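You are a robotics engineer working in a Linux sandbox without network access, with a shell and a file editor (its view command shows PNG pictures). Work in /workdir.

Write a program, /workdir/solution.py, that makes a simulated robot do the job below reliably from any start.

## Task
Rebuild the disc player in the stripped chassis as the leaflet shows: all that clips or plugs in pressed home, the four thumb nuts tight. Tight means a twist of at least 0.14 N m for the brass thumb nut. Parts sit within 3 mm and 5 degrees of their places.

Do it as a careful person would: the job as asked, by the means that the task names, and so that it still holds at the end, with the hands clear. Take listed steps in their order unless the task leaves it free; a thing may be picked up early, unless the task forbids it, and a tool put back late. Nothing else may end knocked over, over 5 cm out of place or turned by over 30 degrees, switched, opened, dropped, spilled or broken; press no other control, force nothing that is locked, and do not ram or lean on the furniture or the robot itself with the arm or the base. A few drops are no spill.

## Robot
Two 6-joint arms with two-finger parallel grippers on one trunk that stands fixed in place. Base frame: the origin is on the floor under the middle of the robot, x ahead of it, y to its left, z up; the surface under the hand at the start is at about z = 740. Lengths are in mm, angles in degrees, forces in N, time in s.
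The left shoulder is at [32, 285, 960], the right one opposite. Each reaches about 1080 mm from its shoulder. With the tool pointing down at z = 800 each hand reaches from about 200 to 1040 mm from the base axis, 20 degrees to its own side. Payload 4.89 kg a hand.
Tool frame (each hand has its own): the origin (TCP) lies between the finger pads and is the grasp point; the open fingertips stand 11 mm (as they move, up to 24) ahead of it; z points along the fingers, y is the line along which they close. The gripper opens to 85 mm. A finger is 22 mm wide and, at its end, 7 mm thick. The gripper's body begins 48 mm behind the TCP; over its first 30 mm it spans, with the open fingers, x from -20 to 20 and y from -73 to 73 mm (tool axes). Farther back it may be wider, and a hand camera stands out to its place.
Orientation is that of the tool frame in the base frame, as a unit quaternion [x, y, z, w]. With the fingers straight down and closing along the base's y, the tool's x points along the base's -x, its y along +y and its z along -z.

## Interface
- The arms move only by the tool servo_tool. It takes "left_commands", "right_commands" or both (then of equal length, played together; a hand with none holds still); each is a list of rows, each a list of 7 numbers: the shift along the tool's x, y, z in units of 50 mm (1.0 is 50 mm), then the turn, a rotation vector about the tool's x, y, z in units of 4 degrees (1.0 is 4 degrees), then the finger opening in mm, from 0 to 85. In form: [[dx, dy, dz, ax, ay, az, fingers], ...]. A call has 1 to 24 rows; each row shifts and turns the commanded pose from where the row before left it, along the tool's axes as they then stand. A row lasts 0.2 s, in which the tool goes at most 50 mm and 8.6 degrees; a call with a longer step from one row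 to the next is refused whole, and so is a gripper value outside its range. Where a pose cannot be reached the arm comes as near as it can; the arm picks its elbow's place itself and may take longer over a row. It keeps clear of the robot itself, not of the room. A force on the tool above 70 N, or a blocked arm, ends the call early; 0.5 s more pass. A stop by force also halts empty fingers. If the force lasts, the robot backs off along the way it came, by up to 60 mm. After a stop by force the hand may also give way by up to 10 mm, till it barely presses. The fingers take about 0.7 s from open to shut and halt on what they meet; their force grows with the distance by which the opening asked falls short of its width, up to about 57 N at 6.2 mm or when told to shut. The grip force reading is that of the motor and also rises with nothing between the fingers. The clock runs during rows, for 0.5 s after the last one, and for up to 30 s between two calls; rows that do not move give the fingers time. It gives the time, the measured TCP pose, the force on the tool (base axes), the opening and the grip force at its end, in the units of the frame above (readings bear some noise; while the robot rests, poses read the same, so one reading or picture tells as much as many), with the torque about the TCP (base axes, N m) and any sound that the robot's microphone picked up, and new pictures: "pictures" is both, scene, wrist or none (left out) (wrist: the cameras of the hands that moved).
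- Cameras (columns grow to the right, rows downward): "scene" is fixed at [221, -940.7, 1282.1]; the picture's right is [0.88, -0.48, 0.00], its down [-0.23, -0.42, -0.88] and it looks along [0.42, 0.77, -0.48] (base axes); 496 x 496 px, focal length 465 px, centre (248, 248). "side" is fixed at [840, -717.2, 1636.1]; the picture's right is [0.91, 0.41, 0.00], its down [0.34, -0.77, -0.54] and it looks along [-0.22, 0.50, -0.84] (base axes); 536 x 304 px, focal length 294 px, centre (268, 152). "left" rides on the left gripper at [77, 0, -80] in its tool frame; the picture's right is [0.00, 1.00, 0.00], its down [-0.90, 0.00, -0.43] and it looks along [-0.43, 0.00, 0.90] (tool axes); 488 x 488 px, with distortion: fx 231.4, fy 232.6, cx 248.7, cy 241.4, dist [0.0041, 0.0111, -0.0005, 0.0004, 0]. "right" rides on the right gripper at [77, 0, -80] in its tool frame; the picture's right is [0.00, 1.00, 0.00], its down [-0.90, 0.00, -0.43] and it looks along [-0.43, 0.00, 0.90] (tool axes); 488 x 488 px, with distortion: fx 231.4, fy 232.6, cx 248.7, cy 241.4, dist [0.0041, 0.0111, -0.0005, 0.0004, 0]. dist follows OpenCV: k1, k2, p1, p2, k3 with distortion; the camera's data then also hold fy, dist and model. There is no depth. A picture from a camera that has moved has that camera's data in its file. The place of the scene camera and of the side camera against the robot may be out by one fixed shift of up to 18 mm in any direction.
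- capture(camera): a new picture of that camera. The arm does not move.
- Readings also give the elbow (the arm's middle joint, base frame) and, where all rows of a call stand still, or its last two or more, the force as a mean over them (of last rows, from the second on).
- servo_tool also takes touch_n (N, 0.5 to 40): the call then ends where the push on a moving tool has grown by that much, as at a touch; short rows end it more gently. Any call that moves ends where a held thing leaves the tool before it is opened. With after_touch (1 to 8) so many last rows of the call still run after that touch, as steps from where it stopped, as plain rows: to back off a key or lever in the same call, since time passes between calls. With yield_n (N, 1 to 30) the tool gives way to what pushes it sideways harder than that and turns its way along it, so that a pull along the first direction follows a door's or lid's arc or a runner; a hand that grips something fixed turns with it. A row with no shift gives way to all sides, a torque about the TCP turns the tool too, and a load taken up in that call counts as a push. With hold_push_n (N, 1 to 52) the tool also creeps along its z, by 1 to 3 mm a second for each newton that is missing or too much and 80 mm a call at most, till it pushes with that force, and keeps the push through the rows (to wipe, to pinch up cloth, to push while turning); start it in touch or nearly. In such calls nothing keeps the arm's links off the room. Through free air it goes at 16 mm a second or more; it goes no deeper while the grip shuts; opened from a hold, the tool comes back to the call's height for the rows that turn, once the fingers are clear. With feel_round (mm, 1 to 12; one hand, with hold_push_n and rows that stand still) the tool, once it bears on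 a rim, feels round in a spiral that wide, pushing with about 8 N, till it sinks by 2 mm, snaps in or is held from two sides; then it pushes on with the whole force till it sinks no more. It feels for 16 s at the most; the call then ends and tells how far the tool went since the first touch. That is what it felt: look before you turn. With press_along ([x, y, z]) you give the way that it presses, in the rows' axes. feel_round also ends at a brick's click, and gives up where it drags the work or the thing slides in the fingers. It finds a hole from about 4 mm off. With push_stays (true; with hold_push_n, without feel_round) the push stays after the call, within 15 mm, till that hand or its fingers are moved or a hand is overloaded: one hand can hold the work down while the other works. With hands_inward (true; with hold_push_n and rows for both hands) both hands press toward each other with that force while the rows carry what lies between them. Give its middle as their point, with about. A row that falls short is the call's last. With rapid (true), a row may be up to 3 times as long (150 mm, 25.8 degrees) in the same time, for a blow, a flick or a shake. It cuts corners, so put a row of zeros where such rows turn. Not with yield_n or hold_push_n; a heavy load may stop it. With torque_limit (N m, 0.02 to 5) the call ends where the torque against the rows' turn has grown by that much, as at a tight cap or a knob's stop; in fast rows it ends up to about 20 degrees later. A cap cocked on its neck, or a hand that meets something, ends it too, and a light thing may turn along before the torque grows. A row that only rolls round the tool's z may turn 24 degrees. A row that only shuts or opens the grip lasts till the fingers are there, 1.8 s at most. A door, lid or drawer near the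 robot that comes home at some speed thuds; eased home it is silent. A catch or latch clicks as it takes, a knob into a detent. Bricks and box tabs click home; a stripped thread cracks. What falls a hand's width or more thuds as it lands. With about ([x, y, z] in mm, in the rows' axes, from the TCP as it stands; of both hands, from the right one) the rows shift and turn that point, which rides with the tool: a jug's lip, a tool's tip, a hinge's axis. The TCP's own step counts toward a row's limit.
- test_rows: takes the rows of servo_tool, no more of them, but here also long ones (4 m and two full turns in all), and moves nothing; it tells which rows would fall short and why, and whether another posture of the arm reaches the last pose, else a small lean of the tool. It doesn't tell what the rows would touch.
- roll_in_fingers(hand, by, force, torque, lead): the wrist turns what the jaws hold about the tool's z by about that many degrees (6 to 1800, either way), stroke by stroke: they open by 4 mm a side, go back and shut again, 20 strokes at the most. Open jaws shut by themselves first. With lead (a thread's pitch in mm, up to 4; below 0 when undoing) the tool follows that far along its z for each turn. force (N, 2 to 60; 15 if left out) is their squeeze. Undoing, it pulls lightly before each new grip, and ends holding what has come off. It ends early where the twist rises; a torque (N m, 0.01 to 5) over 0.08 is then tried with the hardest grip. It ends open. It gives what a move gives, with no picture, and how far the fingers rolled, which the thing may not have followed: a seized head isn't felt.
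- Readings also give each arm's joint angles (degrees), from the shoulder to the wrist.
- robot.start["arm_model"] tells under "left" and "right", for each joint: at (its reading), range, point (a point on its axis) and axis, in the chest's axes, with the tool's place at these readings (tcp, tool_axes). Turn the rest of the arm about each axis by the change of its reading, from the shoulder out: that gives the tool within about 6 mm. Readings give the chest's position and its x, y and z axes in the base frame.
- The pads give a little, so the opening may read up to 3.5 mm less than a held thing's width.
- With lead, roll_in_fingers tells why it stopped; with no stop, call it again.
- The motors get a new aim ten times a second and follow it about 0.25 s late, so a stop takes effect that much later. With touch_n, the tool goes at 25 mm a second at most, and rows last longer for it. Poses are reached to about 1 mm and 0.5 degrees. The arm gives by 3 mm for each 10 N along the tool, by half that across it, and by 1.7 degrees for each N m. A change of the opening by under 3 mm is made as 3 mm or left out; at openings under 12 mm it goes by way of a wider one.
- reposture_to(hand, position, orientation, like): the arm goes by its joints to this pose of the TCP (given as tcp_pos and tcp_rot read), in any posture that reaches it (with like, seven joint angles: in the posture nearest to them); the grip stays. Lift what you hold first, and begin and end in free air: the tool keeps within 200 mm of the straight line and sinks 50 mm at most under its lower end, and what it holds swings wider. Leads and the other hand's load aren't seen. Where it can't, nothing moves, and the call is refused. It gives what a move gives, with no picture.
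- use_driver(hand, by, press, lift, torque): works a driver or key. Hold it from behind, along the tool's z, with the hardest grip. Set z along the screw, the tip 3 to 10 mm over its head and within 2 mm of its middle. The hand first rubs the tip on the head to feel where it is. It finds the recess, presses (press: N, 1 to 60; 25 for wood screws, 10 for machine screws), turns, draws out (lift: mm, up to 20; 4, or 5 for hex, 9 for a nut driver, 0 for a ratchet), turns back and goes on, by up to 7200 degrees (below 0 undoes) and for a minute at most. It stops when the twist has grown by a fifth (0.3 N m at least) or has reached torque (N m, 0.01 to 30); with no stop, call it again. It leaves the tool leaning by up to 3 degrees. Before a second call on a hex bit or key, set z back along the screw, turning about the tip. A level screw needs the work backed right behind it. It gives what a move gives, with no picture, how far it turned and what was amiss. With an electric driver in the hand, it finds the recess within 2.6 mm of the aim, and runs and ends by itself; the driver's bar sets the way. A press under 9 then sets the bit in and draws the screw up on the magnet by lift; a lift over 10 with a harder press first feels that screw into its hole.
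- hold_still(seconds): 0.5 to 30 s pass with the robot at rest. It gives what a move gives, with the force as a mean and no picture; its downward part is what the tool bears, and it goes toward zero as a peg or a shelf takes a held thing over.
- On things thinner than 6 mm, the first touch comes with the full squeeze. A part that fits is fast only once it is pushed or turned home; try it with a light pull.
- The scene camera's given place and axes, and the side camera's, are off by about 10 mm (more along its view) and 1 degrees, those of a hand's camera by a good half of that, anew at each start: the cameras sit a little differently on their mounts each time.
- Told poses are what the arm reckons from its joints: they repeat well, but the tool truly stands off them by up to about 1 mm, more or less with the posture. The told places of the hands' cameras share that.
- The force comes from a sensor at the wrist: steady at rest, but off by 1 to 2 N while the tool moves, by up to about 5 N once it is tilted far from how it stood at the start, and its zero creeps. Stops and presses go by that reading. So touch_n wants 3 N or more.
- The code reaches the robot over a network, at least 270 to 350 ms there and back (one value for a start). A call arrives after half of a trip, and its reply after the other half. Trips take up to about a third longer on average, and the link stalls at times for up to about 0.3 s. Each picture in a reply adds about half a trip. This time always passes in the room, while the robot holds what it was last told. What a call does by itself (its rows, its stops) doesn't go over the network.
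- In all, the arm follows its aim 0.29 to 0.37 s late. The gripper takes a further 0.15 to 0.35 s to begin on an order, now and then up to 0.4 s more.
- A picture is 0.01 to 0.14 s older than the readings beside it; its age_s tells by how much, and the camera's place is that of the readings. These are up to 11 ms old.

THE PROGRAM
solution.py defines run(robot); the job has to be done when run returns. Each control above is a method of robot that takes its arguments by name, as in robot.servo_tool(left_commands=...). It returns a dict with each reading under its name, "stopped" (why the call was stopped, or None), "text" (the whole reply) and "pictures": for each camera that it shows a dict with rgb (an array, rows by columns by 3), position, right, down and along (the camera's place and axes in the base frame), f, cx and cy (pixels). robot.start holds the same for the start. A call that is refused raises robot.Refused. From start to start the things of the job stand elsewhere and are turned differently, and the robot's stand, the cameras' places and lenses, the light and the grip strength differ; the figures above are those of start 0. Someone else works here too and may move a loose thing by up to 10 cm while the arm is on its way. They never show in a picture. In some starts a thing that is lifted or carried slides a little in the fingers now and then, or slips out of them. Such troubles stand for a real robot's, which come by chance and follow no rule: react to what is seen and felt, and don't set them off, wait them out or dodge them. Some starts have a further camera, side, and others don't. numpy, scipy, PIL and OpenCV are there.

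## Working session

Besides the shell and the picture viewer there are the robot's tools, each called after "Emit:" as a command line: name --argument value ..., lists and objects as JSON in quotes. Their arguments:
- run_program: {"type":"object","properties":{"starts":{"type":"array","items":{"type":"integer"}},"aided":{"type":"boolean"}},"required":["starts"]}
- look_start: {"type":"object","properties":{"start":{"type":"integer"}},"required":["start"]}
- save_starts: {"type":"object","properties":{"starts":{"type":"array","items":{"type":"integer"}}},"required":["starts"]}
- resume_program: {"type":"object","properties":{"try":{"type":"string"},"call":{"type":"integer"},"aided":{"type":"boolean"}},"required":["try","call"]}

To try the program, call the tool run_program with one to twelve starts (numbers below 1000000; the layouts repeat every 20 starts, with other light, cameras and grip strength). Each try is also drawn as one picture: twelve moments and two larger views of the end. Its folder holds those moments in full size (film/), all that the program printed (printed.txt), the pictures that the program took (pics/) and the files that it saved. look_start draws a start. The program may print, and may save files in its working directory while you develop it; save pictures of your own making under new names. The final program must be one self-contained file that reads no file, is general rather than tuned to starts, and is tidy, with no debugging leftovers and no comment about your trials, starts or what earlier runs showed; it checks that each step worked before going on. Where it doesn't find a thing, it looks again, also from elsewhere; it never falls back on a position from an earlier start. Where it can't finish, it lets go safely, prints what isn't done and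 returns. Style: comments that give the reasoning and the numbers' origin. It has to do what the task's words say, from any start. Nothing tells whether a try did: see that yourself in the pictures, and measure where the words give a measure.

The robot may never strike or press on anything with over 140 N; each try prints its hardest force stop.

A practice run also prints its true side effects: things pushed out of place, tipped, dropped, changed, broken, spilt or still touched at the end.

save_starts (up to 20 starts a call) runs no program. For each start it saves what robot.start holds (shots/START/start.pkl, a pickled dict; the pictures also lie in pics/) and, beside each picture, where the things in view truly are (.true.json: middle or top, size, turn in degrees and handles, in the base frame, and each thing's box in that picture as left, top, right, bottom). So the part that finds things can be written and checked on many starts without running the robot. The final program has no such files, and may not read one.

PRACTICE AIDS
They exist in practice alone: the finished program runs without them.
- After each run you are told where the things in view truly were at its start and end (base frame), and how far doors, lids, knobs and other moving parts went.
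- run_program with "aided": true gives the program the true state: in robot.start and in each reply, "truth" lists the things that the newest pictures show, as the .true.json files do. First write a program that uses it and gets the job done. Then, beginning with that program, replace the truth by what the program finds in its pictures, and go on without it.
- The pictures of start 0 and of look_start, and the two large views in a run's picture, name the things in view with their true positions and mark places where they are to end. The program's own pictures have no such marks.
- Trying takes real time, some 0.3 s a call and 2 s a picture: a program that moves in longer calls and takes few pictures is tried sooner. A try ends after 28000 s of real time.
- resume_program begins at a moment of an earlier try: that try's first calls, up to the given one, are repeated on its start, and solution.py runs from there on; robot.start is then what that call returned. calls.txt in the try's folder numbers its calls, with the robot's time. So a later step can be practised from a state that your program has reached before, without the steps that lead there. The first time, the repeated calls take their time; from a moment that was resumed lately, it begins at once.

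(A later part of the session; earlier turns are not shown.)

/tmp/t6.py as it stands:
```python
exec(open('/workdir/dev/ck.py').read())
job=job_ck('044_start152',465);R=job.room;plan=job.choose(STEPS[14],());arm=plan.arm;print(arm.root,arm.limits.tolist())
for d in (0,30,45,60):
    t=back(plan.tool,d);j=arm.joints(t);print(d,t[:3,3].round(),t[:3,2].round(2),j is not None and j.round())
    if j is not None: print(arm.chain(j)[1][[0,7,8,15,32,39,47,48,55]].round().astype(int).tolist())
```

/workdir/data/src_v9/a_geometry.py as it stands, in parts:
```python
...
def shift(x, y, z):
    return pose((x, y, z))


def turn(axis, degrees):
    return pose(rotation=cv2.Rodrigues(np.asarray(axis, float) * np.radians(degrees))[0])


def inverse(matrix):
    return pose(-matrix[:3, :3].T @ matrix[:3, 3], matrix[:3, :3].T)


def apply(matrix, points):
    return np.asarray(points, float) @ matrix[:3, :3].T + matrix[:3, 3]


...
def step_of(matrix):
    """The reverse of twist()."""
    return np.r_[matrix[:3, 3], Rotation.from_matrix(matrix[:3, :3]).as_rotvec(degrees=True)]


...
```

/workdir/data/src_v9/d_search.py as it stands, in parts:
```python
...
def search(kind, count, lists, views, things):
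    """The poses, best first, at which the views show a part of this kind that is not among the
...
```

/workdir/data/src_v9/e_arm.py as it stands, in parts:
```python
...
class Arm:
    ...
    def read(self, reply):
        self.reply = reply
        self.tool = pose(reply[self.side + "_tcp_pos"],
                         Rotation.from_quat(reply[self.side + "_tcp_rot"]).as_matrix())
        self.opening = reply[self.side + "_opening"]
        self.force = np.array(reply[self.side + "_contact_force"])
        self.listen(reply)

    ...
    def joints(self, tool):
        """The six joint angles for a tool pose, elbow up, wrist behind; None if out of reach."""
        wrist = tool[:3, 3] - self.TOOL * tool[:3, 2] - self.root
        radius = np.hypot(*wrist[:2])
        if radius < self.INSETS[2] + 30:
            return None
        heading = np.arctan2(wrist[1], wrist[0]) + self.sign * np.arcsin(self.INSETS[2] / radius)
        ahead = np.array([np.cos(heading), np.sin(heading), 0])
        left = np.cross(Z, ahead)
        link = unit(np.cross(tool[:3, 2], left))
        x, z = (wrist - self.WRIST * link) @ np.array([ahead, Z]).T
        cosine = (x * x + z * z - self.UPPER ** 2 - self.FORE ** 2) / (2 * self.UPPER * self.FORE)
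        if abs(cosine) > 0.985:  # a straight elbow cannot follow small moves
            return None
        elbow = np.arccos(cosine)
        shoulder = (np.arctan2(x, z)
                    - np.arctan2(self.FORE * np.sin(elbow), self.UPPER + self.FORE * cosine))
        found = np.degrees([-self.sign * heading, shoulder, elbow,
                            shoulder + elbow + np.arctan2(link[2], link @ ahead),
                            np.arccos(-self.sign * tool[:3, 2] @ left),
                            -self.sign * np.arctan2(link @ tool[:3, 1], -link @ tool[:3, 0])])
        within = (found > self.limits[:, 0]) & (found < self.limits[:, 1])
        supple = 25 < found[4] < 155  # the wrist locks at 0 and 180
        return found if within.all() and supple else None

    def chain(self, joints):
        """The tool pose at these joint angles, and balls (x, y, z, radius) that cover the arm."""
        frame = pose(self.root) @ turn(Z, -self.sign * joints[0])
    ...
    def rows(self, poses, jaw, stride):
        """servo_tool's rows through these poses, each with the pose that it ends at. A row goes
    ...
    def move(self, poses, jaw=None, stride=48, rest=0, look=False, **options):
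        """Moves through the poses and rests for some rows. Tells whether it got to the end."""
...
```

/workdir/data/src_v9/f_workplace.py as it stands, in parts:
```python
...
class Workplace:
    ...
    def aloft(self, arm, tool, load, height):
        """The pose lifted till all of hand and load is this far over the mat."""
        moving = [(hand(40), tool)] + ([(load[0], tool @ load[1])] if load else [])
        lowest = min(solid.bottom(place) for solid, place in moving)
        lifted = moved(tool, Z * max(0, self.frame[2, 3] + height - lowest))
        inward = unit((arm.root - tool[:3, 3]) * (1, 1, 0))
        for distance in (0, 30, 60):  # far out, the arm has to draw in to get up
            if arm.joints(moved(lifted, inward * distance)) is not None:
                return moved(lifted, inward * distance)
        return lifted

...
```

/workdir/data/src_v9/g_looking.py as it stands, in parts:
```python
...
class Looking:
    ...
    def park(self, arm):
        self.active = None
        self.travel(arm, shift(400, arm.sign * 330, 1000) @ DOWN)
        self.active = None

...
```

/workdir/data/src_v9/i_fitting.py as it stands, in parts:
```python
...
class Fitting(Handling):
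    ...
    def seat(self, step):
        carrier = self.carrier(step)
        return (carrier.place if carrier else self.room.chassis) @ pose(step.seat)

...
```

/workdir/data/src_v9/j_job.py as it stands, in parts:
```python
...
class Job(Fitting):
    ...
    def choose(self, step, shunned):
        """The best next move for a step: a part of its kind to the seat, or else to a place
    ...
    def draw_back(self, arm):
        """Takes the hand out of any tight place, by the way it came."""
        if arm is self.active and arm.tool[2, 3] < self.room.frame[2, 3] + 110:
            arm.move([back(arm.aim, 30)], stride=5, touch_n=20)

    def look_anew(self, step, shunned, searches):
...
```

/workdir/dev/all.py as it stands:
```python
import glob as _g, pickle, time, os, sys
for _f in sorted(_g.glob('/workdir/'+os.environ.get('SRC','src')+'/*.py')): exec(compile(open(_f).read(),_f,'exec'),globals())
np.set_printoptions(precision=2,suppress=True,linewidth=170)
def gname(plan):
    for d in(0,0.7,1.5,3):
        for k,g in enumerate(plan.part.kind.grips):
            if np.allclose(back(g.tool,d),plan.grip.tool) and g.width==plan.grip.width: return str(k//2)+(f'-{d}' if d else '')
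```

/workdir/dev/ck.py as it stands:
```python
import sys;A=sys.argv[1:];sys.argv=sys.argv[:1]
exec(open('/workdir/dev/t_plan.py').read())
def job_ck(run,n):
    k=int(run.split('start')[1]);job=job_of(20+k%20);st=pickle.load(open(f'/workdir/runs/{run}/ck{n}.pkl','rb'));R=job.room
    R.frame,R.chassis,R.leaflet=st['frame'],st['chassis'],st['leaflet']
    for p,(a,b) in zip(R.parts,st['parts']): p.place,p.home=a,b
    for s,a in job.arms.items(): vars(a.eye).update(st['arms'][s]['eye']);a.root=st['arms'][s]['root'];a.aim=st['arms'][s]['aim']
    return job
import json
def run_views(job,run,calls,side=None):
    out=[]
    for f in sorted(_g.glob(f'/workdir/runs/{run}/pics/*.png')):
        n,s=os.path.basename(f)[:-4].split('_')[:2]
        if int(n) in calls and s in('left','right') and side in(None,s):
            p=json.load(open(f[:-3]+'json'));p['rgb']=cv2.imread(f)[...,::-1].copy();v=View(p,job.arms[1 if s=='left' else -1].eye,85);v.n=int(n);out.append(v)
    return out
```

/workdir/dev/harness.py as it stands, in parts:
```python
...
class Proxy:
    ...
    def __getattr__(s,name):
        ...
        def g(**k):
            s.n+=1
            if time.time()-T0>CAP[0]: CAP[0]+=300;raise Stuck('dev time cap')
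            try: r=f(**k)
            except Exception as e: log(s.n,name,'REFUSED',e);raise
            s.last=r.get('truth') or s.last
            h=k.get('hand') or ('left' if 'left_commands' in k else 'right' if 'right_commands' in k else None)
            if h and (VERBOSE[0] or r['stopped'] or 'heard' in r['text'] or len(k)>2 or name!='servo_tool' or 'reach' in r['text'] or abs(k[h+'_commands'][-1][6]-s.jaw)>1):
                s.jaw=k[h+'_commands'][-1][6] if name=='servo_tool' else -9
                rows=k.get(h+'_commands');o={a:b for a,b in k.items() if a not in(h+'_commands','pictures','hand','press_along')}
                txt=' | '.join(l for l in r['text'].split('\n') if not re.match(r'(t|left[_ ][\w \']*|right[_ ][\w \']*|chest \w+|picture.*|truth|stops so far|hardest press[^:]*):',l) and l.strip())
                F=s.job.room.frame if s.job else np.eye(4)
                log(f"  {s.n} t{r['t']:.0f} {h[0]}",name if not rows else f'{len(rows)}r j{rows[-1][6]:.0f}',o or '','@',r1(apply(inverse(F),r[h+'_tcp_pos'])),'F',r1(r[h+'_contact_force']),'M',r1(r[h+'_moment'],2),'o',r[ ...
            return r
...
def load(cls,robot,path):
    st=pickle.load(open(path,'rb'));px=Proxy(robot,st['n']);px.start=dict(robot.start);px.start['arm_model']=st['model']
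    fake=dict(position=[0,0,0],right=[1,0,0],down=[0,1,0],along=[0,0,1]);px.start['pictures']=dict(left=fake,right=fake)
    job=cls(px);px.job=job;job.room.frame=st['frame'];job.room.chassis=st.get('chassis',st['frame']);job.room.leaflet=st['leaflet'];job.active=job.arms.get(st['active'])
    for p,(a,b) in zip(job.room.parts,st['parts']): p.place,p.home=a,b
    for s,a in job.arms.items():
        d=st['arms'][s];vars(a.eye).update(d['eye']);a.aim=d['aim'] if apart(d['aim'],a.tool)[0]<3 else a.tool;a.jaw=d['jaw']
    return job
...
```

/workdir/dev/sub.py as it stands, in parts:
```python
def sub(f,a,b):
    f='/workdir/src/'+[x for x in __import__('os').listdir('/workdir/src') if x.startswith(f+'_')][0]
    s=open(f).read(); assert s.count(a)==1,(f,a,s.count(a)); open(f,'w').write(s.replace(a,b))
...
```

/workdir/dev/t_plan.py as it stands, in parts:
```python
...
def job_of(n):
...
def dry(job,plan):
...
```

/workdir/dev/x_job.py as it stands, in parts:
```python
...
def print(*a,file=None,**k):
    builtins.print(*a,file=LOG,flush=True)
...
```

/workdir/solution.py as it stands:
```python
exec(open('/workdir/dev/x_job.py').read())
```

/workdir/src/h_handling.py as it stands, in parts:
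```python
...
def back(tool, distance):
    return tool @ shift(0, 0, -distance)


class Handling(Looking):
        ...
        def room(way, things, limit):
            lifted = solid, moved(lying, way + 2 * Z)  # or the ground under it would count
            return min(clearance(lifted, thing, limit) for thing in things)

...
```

```bash
cd /workdir && cat dev/x_job.py; cat dev/rec.py; ls runs | tail -30; grep -l "robot's body" runs/*/log.txt runs/*/printed.txt 2>/dev/null | head -30
```

```text
# the whole job with logging; RESUME = (checkpoint path, first step) to go on from a checkpoint
exec(open('/workdir/dev/harness.py').read())
import builtins
def print(*a,file=None,**k):
    builtins.print(*a,file=LOG,flush=True)
TN={'front panel':'black front panel','drive':'black disc drive','decoder board':'green decoder board','mains board':'brown mains board','display':'blue display board','clamp bridge':'grey clamp bridge','cooler':'finned cooler','switch':'mains switch block','tuner':'tuner module','thumb nut':'brass thumb nut','damper':'blue rubber damper','fuse':'white ceramic fuse'}
def true_at(job,part):
    c=apply(part.place,part.kind.solid.centre);ts=[t for t in job.robot.last if t['name']==TN[part.kind.name] and 'centre' in t]
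    if not ts: return ''
    t=min(ts,key=lambda t:np.linalg.norm(np.array(t['centre'])-c));return 'truth-belief '+r1(np.array(t['centre'])-c)
def wrap_after(cls,name,after):
    f=getattr(cls,name)
    def g(self,*a,**k):
        r=f(self,*a,**k);after(self,r,*a,**k);return r
    setattr(cls,name,g)
def where(job,part): return r1(apply(inverse(job.room.frame)@part.place,part.kind.solid.centre))+' z'+r1((inverse(job.room.frame)@part.place)[:3,2])+(' x'+r1((inverse(job.room.frame)@part.place)[:3,0]) if part.kind.solid in(PANEL,DISPLAY) else '')
wrap_after(Job,'choose',lambda j,p,s,*a:log('PLAN',s.name,p and f'{p.cost:.1f} {p.arm.side} open {p.opening} grip {gname(p)} -> {p.goal.kind} from {where(j,p.part)}'))
wrap_after(Job,'close_look',lambda j,r,p:log('   seen',r,where(j,p.part),true_at(j,p.part)))
def rel(arm,tool,t=''): log('     off seat',t,r1(arm.tool[:3,3]-tool[:3,3]),r1(step_of(arm.tool@inverse(tool))[3:]))
wrap_after(Job,'line_up',lambda j,r,s,p:rel(p.arm,r,'hover'))
wrap_after(Job,'sink',lambda j,r,arm,seated,*a:rel(arm,seated,f'sunk {r}'))
wrap_after(Job,'see_seated',lambda j,r,step,plan,*a:log(f'   seated {r:.1f}',true_at(j,plan.part)))
wrap_after(Job,'survey',lambda j,r:(log('frame',r1(j.room.frame[:3,3])),parts(j)))
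wrap_after(Job,'look_round',lambda j,r,ps,*a:log('   look_round',[p.place is not None and where(j,p) for p in ps if not p.home]))
_co=Job.carry_out
def co(self,step):
    k=next(i for i,s in enumerate(STEPS) if s is step);save(self,f'step {k} {step.name}');SHOW[0]=1;_co(self,step)
Job.carry_out=co
def find_resume(robot):
    t=robot.start['t']
    if t<1: return None
    for f in sorted(_g.glob('/workdir/runs/*/log.txt'),reverse=True):
        d=os.path.dirname(f)
        if not os.path.exists(d+'/calls.txt'): continue
        T={int(l.split()[0]):float(l.split()[1]) for l in open(d+'/calls.txt') if l[:1].isdigit()}
        for m in re.finditer(r'CHECKPOINT (\d+) step (\d+)',open(f).read()):
            if abs(T.get(int(m[1]),-9)-t)<0.16 and os.path.exists(f'{d}/ck{m[1]}.pkl'):
                st=pickle.load(open(f'{d}/ck{m[1]}.pkl','rb'))
                if np.linalg.norm(st['arms'][1]['aim'][:3,3]-robot.start['left_tcp_pos'])+np.linalg.norm(st['arms'][-1]['aim'][:3,3]-robot.start['right_tcp_pos'])<8:
                    return f'{d}/ck{m[1]}.pkl',int(m[2]),int(m[2])+int(open('/workdir/dev/resume.txt').read())
    raise SystemExit('no checkpoint')
REL={'mains switch block':[(92.5,138,791)],'brown mains board':[(8,138,785)],'green decoder board':[(15,-128,785)],'white ceramic fuse':[(-32,138,782)],'tuner module':[(23,-159,790)],'finned cooler':[(-26,-126,786)],'black disc drive':[(8,8,791)],'grey clamp bridge':[(8,8,806)],'blue display board':[(-74,-116,781)],'black front panel':[(-91,0,786)],'brass thumb nut':[(*s,788) for s in STUDS],'blue rubber damper':[(*s,769) for s in STUDS]}
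def verdict(job):
    if not job.robot.last: return
    T=[]
    for c in ('scene','left','right'): T+=job.robot.capture(camera=c).get('truth') or []
    ch=next((t for t in T if 'chassis' in t['name']),None)
    if not ch: return
    yaw=next((v for k,v in ch.items() if 'yaw' in k or 'turn' in k),-90)+90;F=inverse(shift(*ch['centre'][:2],0)@turn(Z,yaw));out={}
    for t in T:
        if t['name'] in REL and 'centre' in t:
            e=min((apply(F,t['centre'])-r for r in REL[t['name']]),key=np.linalg.norm)
            if np.linalg.norm(e)>1.6: out[t['name']]=r1(e)
    log('TRUE',out,'unseen',[n for n in REL if not any(t['name']==n for t in T)])
def run(robot):
    RESUME=find_resume(robot);log('RESUME',RESUME)
    CAP[0]=900 if RESUME else 4500
    if RESUME: job=load(Job,robot,RESUME[0])
    else: px=Proxy(robot);job=px.job=Job(px)
    try:
        if RESUME:
            for step in STEPS[RESUME[1]:RESUME[2]]: job.carry_out(step)
        else: job.work()
    except Exception: log('GAVE UP',traceback.format_exc())
    save(job,'end');job.leave();verdict(job)
    left=[p.kind.name for p in job.room.parts if not p.home];log('RESULT',left);builtins.print('left',len(left),left[:1])
wrap_after(Job,'plan_shove',lambda j,r,p:log('   DRAG',r and r1((r.goal.place-r.start)[:3,3])))
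wrap_after(Job,'find_wall',lambda j,r,arm,seat,hold:log('   wall felt',r1(r[:3,3]-seat[:3,3]),'F',r1(arm.force)))
if os.path.exists('/workdir/dev/patch.py'): exec(open('/workdir/dev/patch.py').read())
wrap_after(Job,'look_along',lambda j,r,ps,*a:log('   look_along',[p.place is not None and where(j,p) for p in ps if not p.home]))
exec(open('/workdir/dev/all.py').read())
def recording(n):
    D=pickle.load(open(f'/workdir/data/s{n}.pkl','rb'));E={};V={'left':[],'right':[]}
    for tag,h,p,g,T in D['log']:
        if h not in E: E[h]=Eye(inverse(T)@told_place(p))
        v=View(p,E[h],g);v.tag=tag;v.T=T;V[h].append(v)
    f=f'/workdir/data/cal{n}.pkl'
    if os.path.exists(f):
        c=pickle.load(open(f,'rb'));D['frame']=c['frame']
        for h in E: E[h].mount=c[h];find_cast(E[h],V[h],D['frame'])
    return D,E,V
def overlay(v,items,k=1.,gain=1.4,crop=None,size=None):
    """items: (solid, world pose[, things])"""
    P=[]
    for it in items:
        e=v.edges(it[0],it[1],it[2] if len(it)>2 else (),2) if it[1] is not None else Edges(v,it[0],inverse(v.eye.on_tool),[],2,1)
        if len(e): P.append(e.pixels)
    P=np.vstack(P) if P else np.zeros((0,2))
    lo,hi=np.array([0,0]),np.array([488,488])
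    if crop and len(P): lo=np.maximum(P.min(0)-crop,0).astype(int);hi=np.minimum(P.max(0)+crop,487).astype(int)
    if size: k=size/(hi-lo).max()
    im=cv2.resize(np.ascontiguousarray(v.rgb[lo[1]:hi[1],lo[0]:hi[0],::-1]),None,fx=k,fy=k,interpolation=cv2.INTER_CUBIC);im=(255*(im/255.)**(1/gain)).astype(np.uint8)
    for p in (P-lo+.5)*k-.5: cv2.circle(im,tuple(np.rint(p*8).astype(int).tolist()),5,(255,0,255),-1,cv2.LINE_AA,3)
    return np.ascontiguousarray(im[::-1,::-1])
def pack(ims,out='/workdir/view/a.png',W=1800):
    x=y=h=0;pos=[]
    for im in ims:
        if x+im.shape[1]>W: x=0;y+=h+4;h=0
        pos.append((x,y));x+=im.shape[1]+4;h=max(h,im.shape[0])
    o=np.zeros((y+h,max(x+im.shape[1] for im,(x,y) in zip(ims,pos)),3),np.uint8)
    for im,(x,y) in zip(ims,pos): o[y:y+im.shape[0],x:x+im.shape[1]]=im
    cv2.imwrite(out,o)
def label(im,t): cv2.putText(im,str(t),(3,13),0,0.45,(0,0,0),3);cv2.putText(im,str(t),(3,13),0,0.45,(0,255,255),1);return im
038_start124
038_start125
039_start126
039_start127
039_start128
039_start129
039_start130
039_start131
039_start132
039_start133
039_start134
039_start135
039_start136
039_start137
040_start115
041_start115
042_start115
043_start115
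044_start150
044_start151
044_start152
044_start153
044_start154
044_start155
044_start156
044_start157
044_start158
044_start159
044_start160
044_start161
runs/044_start152/log.txt
```

```bash
cd /workdir && python3 /tmp/t6.py; grep -n "robot's body" runs/044_start152/log.txt | head -5 | cut -c1-900; ls runs/044_start152
```

```text
[  59.9 -420.   960. ] [[-166.0, 166.0], [-91.0, 108.0], [6.0, 160.0], [-62.0, 269.0], [-166.0, 166.0], [-171.0, 171.0]]
0 [ 436. -369.  765.] [ 0.6  -0.36 -0.71] [  1.  52. 155. 247. 112.  23.]
[[176, -280, 1052, 62], [392, -276, 1222, 62], [394, -407, 1222, 48], [215, -410, 873, 48], [216, -417, 873, 46], [213, -283, 873, 46], [290, -282, 937, 46], [278, -275, 952, 46], [326, -303, 895, 46]]
30 [ 418. -358.  786.] [ 0.6  -0.36 -0.71] [  4.  47. 158. 244. 114.  25.]
[[159, -275, 1063, 62], [359, -261, 1251, 62], [368, -392, 1251, 48], [203, -403, 896, 48], [203, -410, 896, 46], [194, -276, 896, 46], [272, -271, 959, 46], [260, -264, 973, 46], [308, -293, 916, 46]]
45 [ 409. -352.  797.] [ 0.6  -0.36 -0.71] [  6.  44. 160. 242. 114.  27.]
[[150, -273, 1068, 62], [339, -254, 1267, 62], [352, -385, 1267, 48], [197, -400, 907, 48], [198, -407, 907, 46], [185, -273, 907, 46], [263, -266, 969, 46], [251, -259, 984, 46], [299, -287, 927, 46]]
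60 [ 399. -347.  808.] [ 0.6  -0.36 -0.71] False
698:  467 t1645 r 4r j85  @ [-156.4,-384.1,42.0] F [-1.1,-0.9,-0.6] M [0.08,-0.18,0.12] o 85.2 0.1 right hand out of reach, approached as far as the arm can: row 3 (row 3: the arm would meet the robot's body; short by 4.0 mm and 0.0 degrees)
700:  468 t1647 r 6r j85 {'touch_n': 20} @ [-165.4,-378.9,52.8] F [-0.8,-0.9,-1.0] M [0.07,-0.19,0.09] o 85.2 0.1 right hand out of reach, approached as far as the arm can: row 4 (row 4: the arm would meet the robot's body; short by 5.0 mm and 0.0 degrees)
703:  469 t1650 r 6r j85 {'touch_n': 20} @ [-165.3,-378.9,52.7] F [-0.6,-1.2,-0.9] M [0.11,-0.16,0.11] o 85.2 0.1 right hand out of reach, approached as far as the arm can: row 1 (row 1: the arm would meet the robot's body; short by 5.0 mm and 0.0 degrees)
706:  470 t1653 r 6r j85 {'touch_n': 20} @ [-165.3,-378.9,52.7] F [-0.7,-1.2,-1.1] M [0.11,-0.18,0.12] o 85.2 0.2 right hand out of reach, approached as far as the arm can: row 1 (row 1: the arm would meet the robot's body; short by 5.0 mm and 0.0 degrees)
708:  472 t1663 r 4r j85  @ [-157.3,-379.6,39.3] F [-1.3,-1.5,-0.8] M [0.13,-0.2,0.18] o 85.2 0.0 right hand out of reach, approached as far as the arm can: row 3 (row 3: the arm would meet the robot's body; short by 3.0 mm and 0.0 degrees)
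calls.txt
ck150.pkl
ck236.pkl
ck254.pkl
ck275.pkl
ck293.pkl
ck30.pkl
ck310.pkl
ck329.pkl
ck346.pkl
ck370.pkl
ck444.pkl
ck465.pkl
ck49.pkl
ck523.pkl
ck544.pkl
ck565.pkl
ck576.pkl
ck83.pkl
ck96.pkl
film
film.png
fit1.pkl
fit10.pkl
fit100.pkl
fit101.pkl
fit102.pkl
fit103.pkl
fit104.pkl
fit105.pkl
fit106.pkl
fit107.pkl
fit108.pkl
fit109.pkl
fit11.pkl
fit110.pkl
fit111.pkl
fit112.pkl
fit113.pkl
fit114.pkl
fit115.pkl
fit116.pkl
fit117.pkl
fit118.pkl
fit119.pkl
fit12.pkl
fit120.pkl
fit121.pkl
fit122.pkl
fit123.pkl
fit124.pkl
fit125.pkl
fit126.pkl
fit127.pkl
fit128.pkl
fit129.pkl
fit13.pkl
fit130.pkl
fit131.pkl
fit132.pkl
fit133.pkl
fit134.pkl
fit135.pkl
fit136.pkl
fit137.pkl
fit138.pkl
fit139.pkl
fit14.pkl
fit140.pkl
fit141.pkl
fit142.pkl
fit143.pkl
fit144.pkl
fit145.pkl
fit146.pkl
fit147.pkl
fit148.pkl
fit149.pkl
fit15.pkl
fit150.pkl
fit151.pkl
fit152.pkl
fit153.pkl
fit154.pkl
fit155.pkl
fit156.pkl
fit157.pkl
fit158.pkl
fit159.pkl
fit16.pkl
fit160.pkl
fit161.pkl
fit162.pkl
fit163.pkl
fit164.pkl
fit165.pkl
fit166.pkl
fit167.pkl
fit168.pkl
fit169.pkl
fit17.pkl
fit170.pkl
fit171.pkl
fit172.pkl
fit173.pkl
fit174.pkl
fit175.pkl
fit176.pkl
fit177.pkl
fit178.pkl
fit179.pkl
fit18.pkl
fit180.pkl
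fit181.pkl
fit182.pkl
fit183.pkl
fit184.pkl
fit185.pkl
fit186.pkl
fit187.pkl
fit188.pkl
fit189.pkl
fit19.pkl
fit190.pkl
fit191.pkl
fit192.pkl
fit193.pkl
fit194.pkl
fit195.pkl
fit196.pkl
fit197.pkl
fit198.pkl
fit199.pkl
fit2.pkl
fit20.pkl
fit200.pkl
fit201.pkl
fit202.pkl
fit203.pkl
fit204.pkl
fit205.pkl
fit206.pkl
fit207.pkl
fit208.pkl
fit209.pkl
fit21.pkl
fit210.pkl
fit211.pkl
fit212.pkl
fit213.pkl
fit214.pkl
fit215.pkl
fit216.pkl
fit217.pkl
fit218.pkl
fit219.pkl
fit22.pkl
fit220.pkl
fit221.pkl
fit222.pkl
fit223.pkl
fit224.pkl
fit225.pkl
fit226.pkl
fit227.pkl
fit228.pkl
fit229.pkl
fit23.pkl
fit230.pkl
fit231.pkl
fit232.pkl
fit233.pkl
fit234.pkl
fit235.pkl
fit236.pkl
fit237.pkl
fit238.pkl
fit239.pkl
fit24.pkl
fit240.pkl
fit241.pkl
fit242.pkl
fit243.pkl
fit244.pkl
fit245.pkl
fit246.pkl
fit247.pkl
fit248.pkl
fit249.pkl
fit25.pkl
fit250.pkl
fit251.pkl
fit252.pkl
fit253.pkl
fit254.pkl
fit255.pkl
fit256.pkl
fit257.pkl
fit258.pkl
fit259.pkl
fit26.pkl
fit260.pkl
fit261.pkl
fit262.pkl
fit263.pkl
fit264.pkl
fit265.pkl
fit266.pkl
fit267.pkl
fit268.pkl
fit269.pkl
fit27.pkl
fit270.pkl
fit271.pkl
fit272.pkl
fit273.pkl
fit28.pkl
fit29.pkl
fit3.pkl
fit30.pkl
fit31.pkl
fit32.pkl
fit33.pkl
fit34.pkl
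fit35.pkl
fit36.pkl
fit37.pkl
fit38.pkl
fit39.pkl
fit4.pkl
fit40.pkl
fit41.pkl
fit42.pkl
fit43.pkl
fit44.pkl
fit45.pkl
fit46.pkl
fit47.pkl
fit48.pkl
fit49.pkl
fit5.pkl
fit50.pkl
fit51.pkl
fit52.pkl
fit53.pkl
fit54.pkl
fit55.pkl
fit56.pkl
fit57.pkl
fit58.pkl
fit59.pkl
fit6.pkl
fit60.pkl
fit61.pkl
fit62.pkl
fit63.pkl
fit64.pkl
fit65.pkl
fit66.pkl
fit67.pkl
fit68.pkl
fit69.pkl
fit7.pkl
fit70.pkl
fit71.pkl
fit72.pkl
fit73.pkl
fit74.pkl
fit75.pkl
fit76.pkl
fit77.pkl
fit78.pkl
fit79.pkl
fit8.pkl
fit80.pkl
fit81.pkl
fit82.pkl
fit83.pkl
fit84.pkl
fit85.pkl
fit86.pkl
fit87.pkl
fit88.pkl
fit89.pkl
fit9.pkl
fit90.pkl
fit91.pkl
fit92.pkl
fit93.pkl
fit94.pkl
fit95.pkl
fit96.pkl
fit97.pkl
fit98.pkl
fit99.pkl
log.txt
pics
printed.txt
solution.py
```

```bash
cd /workdir && sed -n 690,720p runs/044_start152/log.txt | cut -c1-260; cat > /tmp/t7.py <<'E'
exec(open('/workdir/dev/t_plan.py').read().split("if __name__")[0])
for n in map(int,sys.argv[1:]):
    job=job_of(n);line=''
    for step in STEPS:
        for _ in range(4):
            plan=job.choose(step,())
            if not plan:
                p=next(p for p in job.room.parts if p.kind.name==step.name and not p.home);p.place=job.seat(step);p.home=True;line+=' NONE '+step.name;break
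            e=[plan.arm.joints(back(plan.tool,d)) for d in (0,45)]
            if e[1] is not None and e[1][2]>142: line+=f' {step.name}:{e[0][2]:.0f}/{e[1][2]:.0f},{e[1][3]:.0f}'
            m=dry(job,plan)
            if m: line+=f' {step.name}{m}'
            if plan.goal.kind=='seat': plan.part.home=True;break
    print(n-20,line,flush=True)
E
(python3 /tmp/t7.py 20 21 22 23 24 25 26 27 28 29 > /tmp/a1.txt &  python3 /tmp/t7.py 30 31 32 33 34 35 36 37 38 39 > /tmp/a2.txt; wait); cat /tmp/a1.txt /tmp/a2.txt
```

```text
    fit#258 CHASSIS 1 v d [-0.31,-0.39,0.24] [-0.0,-0.0,0.1] w 0.49
    fit#259 NUT 1 v d [0.06,-0.24,-0.25] [0.2,-0.0,-0.0] w 0.57
    fit#260 NUT 1 v d [-0.29,-0.32,-2.53] [0.2,0.1,0.0] w 0.57
    fit#261 NUT 1 v d [-0.61,-0.39,-4.82] [0.3,0.2,-0.0] w 0.55
   seated -0.3 truth-belief [112.6,0.2,0.5]
CHECKPOINT 465 step 14 thumb nut real 2641 cpu 129
PLAN thumb nut 8.5 right open 31.2 grip 4 -> mat from [-130.5,-399.8,-1.2] z[-0.0,-0.0,-1.0]
  466 t1643 r 19r j85  @ [-136.2,-395.8,99.2] F [-1.2,-0.6,-0.7] M [0.06,-0.2,0.12] o 85.2 0.0 
  467 t1645 r 4r j85  @ [-156.4,-384.1,42.0] F [-1.1,-0.9,-0.6] M [0.08,-0.18,0.12] o 85.2 0.1 right hand out of reach, approached as far as the arm can: row 3 (row 3: the arm would meet the robot's body; short by 4.0 mm and 0.0 degrees)
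thumb nut: the arm was stopped on its way
  468 t1647 r 6r j85 {'touch_n': 20} @ [-165.4,-378.9,52.8] F [-0.8,-0.9,-1.0] M [0.07,-0.19,0.09] o 85.2 0.1 right hand out of reach, approached as far as the arm can: row 4 (row 4: the arm would meet the robot's body; short by 5.0 mm and 0.0 degrees)
PLAN thumb nut 8.5 right open 31.2 grip 4 -> mat from [-130.5,-399.8,-1.2] z[-0.0,-0.0,-1.0]
thumb nut: there is no place to look from
  469 t1650 r 6r j85 {'touch_n': 20} @ [-165.3,-378.9,52.7] F [-0.6,-1.2,-0.9] M [0.11,-0.16,0.11] o 85.2 0.1 right hand out of reach, approached as far as the arm can: row 1 (row 1: the arm would meet the robot's body; short by 5.0 mm and 0.0 degrees)
PLAN thumb nut 8.5 right open 31.2 grip 4 -> mat from [-130.5,-399.8,-1.2] z[-0.0,-0.0,-1.0]
thumb nut: there is no place to look from
  470 t1653 r 6r j85 {'touch_n': 20} @ [-165.3,-378.9,52.7] F [-0.7,-1.2,-1.1] M [0.11,-0.18,0.12] o 85.2 0.2 right hand out of reach, approached as far as the arm can: row 1 (row 1: the arm would meet the robot's body; short by 5.0 mm and 0.0 degrees)
PLAN thumb nut 9.9 right open 31.2 grip 4 -> mat from [-130.5,-399.8,-1.2] z[-0.0,-0.0,-1.0]
  472 t1663 r 4r j85  @ [-157.3,-379.6,39.3] F [-1.3,-1.5,-0.8] M [0.13,-0.2,0.18] o 85.2 0.0 right hand out of reach, approached as far as the arm can: row 3 (row 3: the arm would meet the robot's body; short by 3.0 mm and 0.0 degrees)
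thumb nut: the arm was stopped on its way
  473 t1665 r 6r j85 {'touch_n': 20} @ [-168.5,-373.0,53.0] F [-0.6,-0.8,-0.9] M [0.08,-0.17,0.07] o 85.2 0.0 right hand out of reach, approached as far as the arm can: row 5 (row 5: the arm would meet the robot's body; short by 5.0 mm and 0.0 degrees)
PLAN thumb nut 10.5 right open 31.2 grip 4 -> mat from [-130.5,-399.8,-1.2] z[-0.0,-0.0,-1.0]
  476 t1676 r 4r j85  @ [-157.3,-383.3,42.0] F [-0.7,-0.6,-0.4] M [0.07,-0.12,0.08] o 85.2 0.0 right hand out of reach, approached as far as the arm can: row 3 (row 3: the arm would meet the robot's body; short by 4.0 mm and 0.0 degrees)
thumb nut: the arm was stopped on its way
  477 t1678 r 6r j85 {'touch_n': 20} @ [-165.5,-378.3,52.2] F [-0.7,-1.2,-0.7] M [0.11,-0.15,0.11] o 85.2 0.1 right hand out of reach, approached as far as the arm can: row 4 (row 4: the arm would meet the robot's body; short by 5.0 mm and 0.0 degrees)
PLAN thumb nut 10.5 right open 31.2 grip 4 -> mat from [-130.5,-399.8,-1.2] z[-0.0,-0.0,-1.0]
thumb nut: there is no place to look from
  478 t1682 r 6r j85 {'touch_n': 20} @ [-165.4,-378.4,52.1] F [-0.5,-1.0,-0.9] M [0.08,-0.15,0.07] o 85.2 0.1 right hand out of reach, approached as far as the arm can: row 1 (row 1: the arm would meet the robot's body; short by 5.0 mm and 0.0 degrees)
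PLAN thumb nut 10.5 right open 31.2 grip 4 -> mat from [-130.5,-399.8,-1.2] z[-0.0,-0.0,-1.0]
thumb nut: there is no place to look from
  479 t1685 r 6r j85 {'touch_n': 20} @ [-165.4,-378.4,52.1] F [-0.4,-1.0,-0.9] M [0.08,-0.14,0.07] o 85.2 0.0 right hand out of reach, approached as far as the arm can: row 1 (row 1: the arm would meet the robot's body; short by 5.0 mm and 0.0 degrees)
0  damper:158/156,146 damper:149/145,124 thumb nut:144/143,147
1 
2  damper:145/143,148 thumb nut:147/145,147
3 
4 
5 
6  damper:152/149,148
7  damper:144/142,147 thumb nut:154/156,174
8 
9 
10 
11 
12  damper:148/146,148 thumb nut:145/143,147
13 
14  damper:150/148,146
15  damper:151/149,148
16  thumb nut:146/152,235
17  tuner:144/150,222 damper:159/156,146 thumb nut:148/146,147
18 
19 
```

```bash
cd /workdir && mv dev/patch.py dev/patch_drops.py && cat > dev/x_body.py <<'E'
exec(open('/workdir/dev/all.py').read())
import pickle
def run(robot):
    job=Job(robot);rng=np.random.default_rng(1);out=[]
    job.park(job.arms[-1]);job.park(job.arms[1])
    t0=time.time()
    for k in range(500):
        if time.time()-t0>400: break
        arm=job.arms[-1 if k%2 else 1]
        while True:
            lean=rng.uniform(0,62);az=rng.uniform(0,360)
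            tool=shift(rng.uniform(280,520),arm.sign*rng.uniform(50,560),rng.uniform(750,950))@turn(Z,az)@turn(Y,lean)@turn(Z,rng.uniform(-180,180))@DOWN
            j=arm.joints(tool)
            if j is not None and (j[2]>150 or arm.chain(j)[1][24:,0].min()<230): break
        j0=arm.joints(arm.aim);J=np.linspace(j0,j,25)[1:];rows=[];last=arm.aim
        for q in J:
            here=arm.chain(q)[0];rows.append([*(step_of(inverse(last)@here)/(50,50,50,4,4,4)),85]);last=here
        try: text=robot.test_rows(**{arm.side+'_commands':rows})['text']
        except Exception as e: text='ERR '+str(e)
        out.append((arm.sign,J,text))
        if k<4: print(text)
    pickle.dump((out,{s:a.root for s,a in job.arms.items()},robot.start['arm_model'],robot.start['chest position']),open('body.pkl','wb'))
    print(len(out))
E
echo "exec(open('/workdir/dev/x_body.py').read())" > solution.py; cat dev/all.py
```

```text
import glob as _g, pickle, time, os, sys
for _f in sorted(_g.glob('/workdir/'+os.environ.get('SRC','src')+'/*.py')): exec(compile(open(_f).read(),_f,'exec'),globals())
np.set_printoptions(precision=2,suppress=True,linewidth=170)
def gname(plan):
    for d in(0,0.7,1.5,3):
        for k,g in enumerate(plan.part.kind.grips):
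            if np.allclose(back(g.tool,d),plan.grip.tool) and g.width==plan.grip.width: return str(k//2)+(f'-{d}' if d else '')
```

Emit:
run_program --starts '[12]' --aided true

```text
start 12: the program ran to its end; ended at 187 s after 502 calls; force stops 0; side effects: none; picture: runs/045_start12/film.png
truly, at the start (base frame, mm): stripped player chassis middle [577.0, 25.0, 777.0], turned -90.0 degrees; mains switch block middle [776.0, 393.0, 762.0], turned -93.0 degrees; blue rubber damper middle [372.0, 262.0, 746.0], turned 11.0 degrees; blue rubber damper middle [426.0, 309.0, 746.0], turned -38.0 degrees; blue rubber damper middle [639.0, 475.0, 746.0], turned -11.0 degrees; blue rubber damper middle [690.0, 420.0, 754.0], turned 8.0 degrees; black disc drive middle [547.0, 310.0, 764.0], turned -90.0 degrees; blue display board middle [790.0, -377.0, 752.0], turned -116.0 degrees; black front panel middle [734.0, 65.0, 771.0], turned -90.0 degrees; brown mains board middle [684.0, 315.0, 762.0], turned 0.0 degrees; green decoder board middle [519.0, -221.0, 762.0], turned 90.0 degrees; white ceramic fuse middle [757.0, 315.0, 759.0], turned -90.0 degrees; finned cooler middle [491.0, -304.0, 758.0], turned 25.0 degrees; tuner module middle [659.0, -322.0, 754.0], turned -4.0 degrees; brass thumb nut middle [611.0, -196.0, 754.0], turned -95.0 degrees; brass thumb nut middle [424.0, -397.0, 746.0], turned 117.0 degrees
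truly, at the end (base frame, mm): stripped player chassis middle [577.0, 25.0, 777.0], turned -90.0 degrees; mains switch block middle [776.0, 393.0, 762.0], turned -93.0 degrees; blue rubber damper middle [372.0, 262.0, 746.0], turned 11.0 degrees; blue rubber damper middle [426.0, 309.0, 746.0], turned -38.0 degrees; blue rubber damper middle [639.0, 475.0, 746.0], turned -11.0 degrees; blue rubber damper middle [690.0, 420.0, 754.0], turned 8.0 degrees; black disc drive middle [547.0, 310.0, 764.0], turned -90.0 degrees; blue display board middle [790.0, -377.0, 752.0], turned -116.0 degrees; black front panel middle [734.0, 65.0, 771.0], turned -90.0 degrees; brown mains board middle [684.0, 315.0, 762.0], turned 0.0 degrees; green decoder board middle [519.0, -221.0, 762.0], turned 90.0 degrees; white ceramic fuse middle [757.0, 315.0, 759.0], turned -90.0 degrees; finned cooler middle [491.0, -304.0, 758.0], turned 25.0 degrees; tuner module middle [659.0, -322.0, 754.0], turned -4.0 degrees; brass thumb nut middle [611.0, -196.0, 754.0], turned -95.0 degrees; brass thumb nut middle [424.0, -397.0, 746.0], turned 117.0 degrees
every row is in reach
every row is in reach
every row is in reach
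every row is in reach
500
```

```bash
cd /workdir && echo "exec(open('/workdir/dev/x_job.py').read())" > solution.py; cat > /tmp/t8.py <<'E'
exec(open('/workdir/dev/t_plan.py').read().split("if __name__")[0])
out,roots,model,chest=pickle.load(open('/workdir/runs/045_start12/body.pkl','rb'));print(roots,chest)
job=job_of(32)
from collections import Counter
print(Counter(re.sub(r'[\d.]+','#',t)[:110] for _,_,t in out).most_common(8))
bad=[];good=[]
for s,J,t in out:
    m=re.search(r"row (\d+): the arm would meet the robot's body",t);m0=re.search(r"row (\d+)",t)
    k=int(m0[1])-1 if m0 else 24
    good+=[(s,j) for j in J[:k]]
    if m and m0[1]==m[1]: bad.append((s,J[k]))
print(len(good),len(bad))
for s,j in bad[:45]:
    T,b=job.arms[s].chain(j);print(s,j.round(),(b[[15,39,47,48,55],:3]*(1,s,1)).round().astype(int).tolist(),(T[:3,3]*(1,s,1)).round())
pickle.dump((good,bad),open('/tmp/gb.pkl','wb'))
E
python3 /tmp/t8.py
```

```text
{1: array([ 60.1, 420. , 960. ]), -1: array([  60.1, -420. ,  960. ])} [0.1, 0.0, 960.0]
[('every row is in reach', 481), ("left hand would fall short: row # (row #: the arm would meet the robot's body; short by # mm and # degrees; no", 5), ("right hand would fall short: row # (row #: the arm would meet the robot's body; short by # mm and # degrees; n", 3), ("left hand would fall short: row #, #, #, # (row #: the arm would meet the robot's body; short by # mm and # de", 2), ("right hand would fall short: row #, # (row #: the arm would meet the robot's body; short by # mm and # degrees", 2), ("right hand would fall short: row #, #, #, #, #, #, #, #, # (row #: the arm would meet the robot's body; short ", 1), ("left hand would fall short: row #, # (row #: the arm would meet the robot's body; short by # mm and # degrees;", 1), ("right hand would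 fall short: row #, #, #, # (row #: the arm would meet the robot's body; short by # mm and # d", 1)]
11943 19
-1 [-68. -43. 145.  80.  74. -80.] [[101, 503, 1192], [219, 456, 1192], [253, 543, 1155], [251, 551, 1173], [261, 517, 1102]] [283. 439. 939.]
-1 [-11.  49. 157. 231.  46. -68.] [[209, 441, 887], [233, 317, 887], [321, 334, 930], [313, 346, 943], [347, 296, 891]] [426. 181. 774.]
1 [ -76.   -3.  160.  150.   48. -102.] [[99, 546, 1023], [222, 515, 1023], [246, 611, 1011], [234, 616, 1026], [284, 596, 967]] [398. 551. 833.]
1 [ 22.  54. 152. 250.  66.  26.] [[220, 348, 857], [173, 230, 857], [238, 204, 928], [229, 216, 941], [265, 167, 889]] [348.  55. 772.]
1 [  49.   41.  118.  151.  148. -145.] [[327, 100, 914], [230, 17, 914], [295, -58, 899], [283, -70, 910], [331, -21, 868]] [439.  90. 773.]
1 [ -6. -26. 160. 142. 104.  75.] [[157, 423, 1072], [169, 296, 1072], [268, 306, 1087], [265, 301, 1106], [275, 321, 1029]] [296. 367. 854.]
-1 [-49. -40. 144.  84.  74. -93.] [[136, 496, 1188], [232, 412, 1188], [293, 482, 1152], [294, 491, 1170], [292, 456, 1098]] [286. 376. 934.]
1 [-73. -37. 156. 102.  68.  44.] [[93, 503, 1111], [214, 465, 1111], [243, 556, 1082], [237, 563, 1099], [260, 534, 1028]] [310. 466. 867.]
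-1 [ -6. -14. 160. 145.  93.  95.] [[178, 425, 1047], [191, 299, 1047], [291, 309, 1045], [291, 308, 1065], [289, 312, 985]] [284. 321. 803.]
-1 [-56. -34. 155. 101.  57. -22.] [[122, 499, 1113], [227, 427, 1113], [280, 505, 1079], [274, 516, 1095], [298, 473, 1032]] [351. 375. 888.]
-1 [-42. -45. 146.  87.  73.  37.] [[128, 472, 1185], [213, 377, 1185], [285, 442, 1160], [285, 450, 1178], [286, 419, 1104]] [288. 350. 936.]
1 [-38.  59. 155. 247.  50.   6.] [[178, 503, 855], [256, 403, 855], [322, 454, 910], [308, 459, 923], [366, 439, 871]] [497. 394. 754.]
1 [-38.  56. 158. 242.  47.  83.] [[172, 497, 871], [249, 396, 871], [319, 450, 918], [305, 457, 931], [360, 430, 879]] [486. 371. 761.]
-1 [ 48.  31. 121. 149. 151. -97.] [[325, 115, 977], [230, 30, 977], [297, -44, 971], [284, -56, 981], [335, -8, 942]] [450. 102. 854.]
1 [-79. -33. 149.  91.  69.  33.] [[90, 537, 1142], [215, 512, 1142], [232, 601, 1100], [227, 610, 1117], [249, 574, 1049]] [298. 491. 895.]
-1 [-67. -37. 155. 105.  74.  66.] [[102, 502, 1115], [219, 453, 1115], [257, 543, 1091], [253, 549, 1110], [267, 523, 1035]] [297. 465. 866.]
1 [ 42.  54. 150. 234. 139. -86.] [[191, 292, 852], [106, 198, 852], [171, 139, 901], [156, 133, 913], [215, 160, 867]] [351. 222. 762.]
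-1 [  44.   26.  128.  135.  147. -109.] [[310, 166, 992], [221, 75, 992], [289, 9, 959], [280, -5, 969], [316, 53, 928]] [400. 185. 836.]
1 [  13.   36.  160.  220.   54. -157.] [[197, 382, 926], [170, 258, 926], [259, 238, 967], [255, 251, 982], [270, 199, 924]] [306.  80. 790.]
```

```bash
cd /workdir && cat > /tmp/t9.py <<'E'
exec(open('/workdir/dev/t_plan.py').read().split("if __name__")[0])
good,bad=pickle.load(open('/tmp/gb.pkl','rb'));job=job_of(32)
bad.append((-1,np.array([4,47,157.5,244,114,25.])))
def met(s,j):
    arm=job.arms[s];T,b=arm.chain(j);up=np.linspace(b[0,:3]+(b[0,:3]-b[7,:3])*150/275,b[7,:3],20)
    d=lambda P,Q:np.linalg.norm(P[:,None,:3]-Q[None,:,:3],axis=2).min()
    cam=apply(T,[(77,0,-80),(77,0,-110)])
    w=b[32:,:3]
    return d(b[32:40],up[:1]),d(b[32:40],up),d(b[40:],up),d(cam,up),d(cam,b[8:16]),np.hypot(w[:,0],np.maximum(np.abs(w[:,1])-150,0)).min()
B=np.array([met(*x) for x in bad]);G=np.array([met(*x) for x in good if x[1][2]>110])
for x,m in zip(bad,B): print(x[1].round(),m.round())
print(np.percentile(G,[0,0.1,0.5,1,2,5],axis=0).round())
Gj=np.array([j for s,j in good]);sel=Gj[:,3]>215
for lo in range(200,270,10):
    s=(Gj[:,3]>lo)&(Gj[:,3]<lo+10)
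    if s.any(): print(lo,np.sort(Gj[s,2])[-5:].round())
E
python3 /tmp/t9.py
```

```text
[-68. -43. 145.  80.  74. -80.] [250. 227. 218. 120. 194. 358.]
[-11.  49. 157. 231.  46. -68.] [167. 154. 148. 314. 233. 270.]
[ -76.   -3.  160.  150.   48. -102.] [146. 135. 115. 251. 247. 408.]
[ 22.  54. 152. 250.  66.  26.] [204. 187. 154. 299. 238. 181.]
[  49.   41.  118.  151.  148. -145.] [419. 345. 328. 519. 167. 217.]
[ -6. -26. 160. 142. 104.  75.] [148. 137. 118. 202. 237. 208.]
[-49. -40. 144.  84.  74. -93.] [252. 228. 219. 148. 201. 331.]
[-73. -37. 156. 102.  68.  44.] [175. 162. 150. 142. 252. 363.]
[ -6. -14. 160. 145.  93.  95.] [147. 136. 116. 237. 262. 225.]
[-56. -34. 155. 101.  57. -22.] [183. 169. 157.  97. 217. 340.]
[-42. -45. 146.  87.  73.  37.] [241. 219. 209. 146. 241. 292.]
[-38.  59. 155. 247.  50.   6.] [178. 164. 147. 274. 239. 343.]
[-38.  56. 158. 242.  47.  83.] [162. 150. 147. 248. 285. 333.]
[ 48.  31. 121. 149. 151. -97.] [404. 336. 319. 459. 112. 217.]
[-79. -33. 149.  91.  69.  33.] [219. 200. 190. 140. 242. 397.]
[-67. -37. 155. 105.  74.  66.] [181. 166. 154. 167. 264. 355.]
[ 42.  54. 150. 234. 139. -86.] [213. 195. 193. 281.  83. 111.]
[  44.   26.  128.  135.  147. -109.] [358. 308. 288. 460. 128. 208.]
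[  13.   36.  160.  220.   54. -157.] [146. 135. 125. 331. 279. 189.]
[  4.  47. 158. 244. 114.  25.] [163. 150. 138. 287. 172. 223.]
[[146. 135. 115. 102.  57.  35.]
 [155. 143. 125. 134.  75.  92.]
 [166. 153. 136. 152.  91. 124.]
 [174. 160. 143. 166. 100. 147.]
 [184. 170. 153. 188. 112. 176.]
 [204. 188. 170. 215. 133. 216.]]
200 [156. 157. 157. 158. 158.]
210 [157. 158. 158. 159. 159.]
220 [157. 158. 158. 158. 159.]
230 [156. 156. 156. 156. 157.]
240 [154. 155. 155. 157. 159.]
250 [155.]
```

```bash
cd /workdir && cat dev/sub.py && python3 - <<'E'
exec(open('/workdir/dev/sub.py').read())
sub('e_',"""        supple = 25 < found[4] < 155  # the wrist locks at 0 and 180
        return found if within.all() and supple else None
""","""        supple = 25 < found[4] < 155  # the wrist locks at 0 and 180
        # By test_rows: a wrist cocked upward meets the upper arm before the elbow's range ends.
        cramped = found[2] + max(0, found[3] - 210) / 5 > 159.5
        return found if within.all() and supple and not cramped else None
""")
sub('f_',"""        for distance in (0, 30, 60):  # far out, the arm has to draw in to get up
""","""        for distance in (0, 30, -30, 60, -60):  # a stretched or folded arm cannot go straight up
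""")
sub('j_',"""        if arm is self.active and arm.tool[2, 3] < self.room.frame[2, 3] + 110:
            arm.move([back(arm.aim, 30)], stride=5, touch_n=20)
""","""        low = arm is self.active and arm.tool[2, 3] < self.room.frame[2, 3] + 110
        if low and arm.joints(back(arm.aim, 30)) is not None:
            arm.move([back(arm.aim, 30)], stride=5, touch_n=20)
""")
E
python3 /tmp/t6.py | cut -c1-200; (python3 dev/t_plan.py 20 21 22 23 24 25 26 27 28 29 > /tmp/a1.txt &  python3 dev/t_plan.py 30 31 32 33 34 35 36 37 38 39 > /tmp/a2.txt; wait); cat /tmp/a1.txt /tmp/a2.txt
```

```text
def sub(f,a,b):
    f='/workdir/src/'+[x for x in __import__('os').listdir('/workdir/src') if x.startswith(f+'_')][0]
    s=open(f).read(); assert s.count(a)==1,(f,a,s.count(a)); open(f,'w').write(s.replace(a,b))
def between(f,a,z,b):
    f='/workdir/src/'+[x for x in __import__('os').listdir('/workdir/src') if x.startswith(f+'_')][0]
    s=open(f).read(); assert s.count(a)==1,(f,a,s.count(a)); i=s.index(a); j=s.index(z,i+1) if z else len(s); open(f,'w').write(s[:i]+b+s[j:])
[  59.9 -420.   960. ] [[-166.0, 166.0], [-91.0, 108.0], [6.0, 160.0], [-62.0, 269.0], [-166.0, 166.0], [-171.0, 171.0]]
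0 [ 436. -369.  765.] [ 0.6  -0.36 -0.71] [  1.  52. 155. 247. 112.  23.]
[[176, -280, 1052, 62], [392, -276, 1222, 62], [394, -407, 1222, 48], [215, -410, 873, 48], [216, -417, 873, 46], [213, -283, 873, 46], [290, -282, 937, 46], [278, -275, 952, 46], [326, -303, 895, 46]
30 [ 418. -358.  786.] [ 0.6  -0.36 -0.71] [  4.  47. 158. 244. 114.  25.]
[[159, -275, 1063, 62], [359, -261, 1251, 62], [368, -392, 1251, 48], [203, -403, 896, 48], [203, -410, 896, 46], [194, -276, 896, 46], [272, -271, 959, 46], [260, -264, 973, 46], [308, -293, 916, 46]
45 [ 409. -352.  797.] [ 0.6  -0.36 -0.71] [  6.  44. 160. 242. 114.  27.]
[[150, -273, 1068, 62], [339, -254, 1267, 62], [352, -385, 1267, 48], [197, -400, 907, 48], [198, -407, 907, 46], [185, -273, 907, 46], [263, -266, 969, 46], [251, -259, 984, 46], [299, -287, 927, 46]
60 [ 399. -347.  808.] [ 0.6  -0.36 -0.71] False
0 11s  tune:r1h4.1>r0s2.0 damp:l8m7.6>l7m2.4>l0s1.0 disp:r4m6.9>r3s3.0
1 11s  fuse:l5m1.9>l0s2.3 tune:r1h4.7>r0s2.0 nut:r3m1.7>r0s1.0 disp:r3s4.1
2 13s  tune:r1h2.9>r0s2.0 disp:r3s4.3
3 12s  tune:r1h3.5>r0s2.0 damp:l15m8.7>l7m2.8>l0s1.0 disp:r3s3.0
4 16s  swit:l6m1.4>l0s2.4 tune:r1h2.7>r0s2.0 damp:l8m7.6>l7m2.5>l0s0.9 damp:l11m8.1>l7m2.8>l0s1.0 disp:r3s3.5
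5 12s  tune:r1h3.2>r0s2.0 disp:r4m7.0>r3s3.0
6 11s  tune:r1h3.6>r0s2.0 damp:l7m3.0>l0s0.9 damp:l7m3.5>l0s1.0
7 11s  fuse:l8m4.3>l0s2.3 tune:r1h3.4>r0s2.0 disp:r4m7.3>r3s3.0
8 11s  swit:l7m2.2>l0s1.4 fuse:l2s3.4 tune:r1h3.3>r0s2.0 nut:r1m0.8>r0s1.0 disp:r3s4.3
9 12s  damp:l4m1.4>l0s0.9 damp:l8m7.6>l7m3.3>l0s1.0 disp:r3s3.8
10 11s  tune:r1h3.4>r0s2.0 damp:l8m7.6>l7m2.8>l0s1.0 brid:r13m1.1>r0s1.5 disp:r4m7.2>r3s3.0
11 16s  damp:l8m7.5>l7m3.0>l0s0.9 damp:l6m9.1>l7m2.6>l0s1.0 disp:r3s4.1
12 12s  tune:r1h3.8>r0s2.0 disp:r4m7.1>r3s3.0
13 10s  cool:r2m1.3>r0s1.0 disp:r3s4.4
14 12s  swit:l2m1.3>l0s2.5 tune:r1h3.4>r0s2.0
15 11s  tune:r1h3.7>r0s2.0
16 15s  fuse:lNones2.1>l5m2.1>l0s2.3 tune:r1h2.9>r0s2.0
17 11s  tune:r1h2.7>r0s2.0 damp:l8m7.4>l7m2.5>l0s1.0 disp:r3s3.4
18 11s  tune:r1h3.3>r0s2.0 damp:l11m8.1>l7m2.8>l0s1.0 disp:r3s3.9
19 10s  tune:r1h3.1>r0s2.0 disp:r3s3.7Traceback (most recent call last):
  File "<stdin>", line 2, in <module>
  File "<string>", line 2, in sub
IndexError: list index out of range
```

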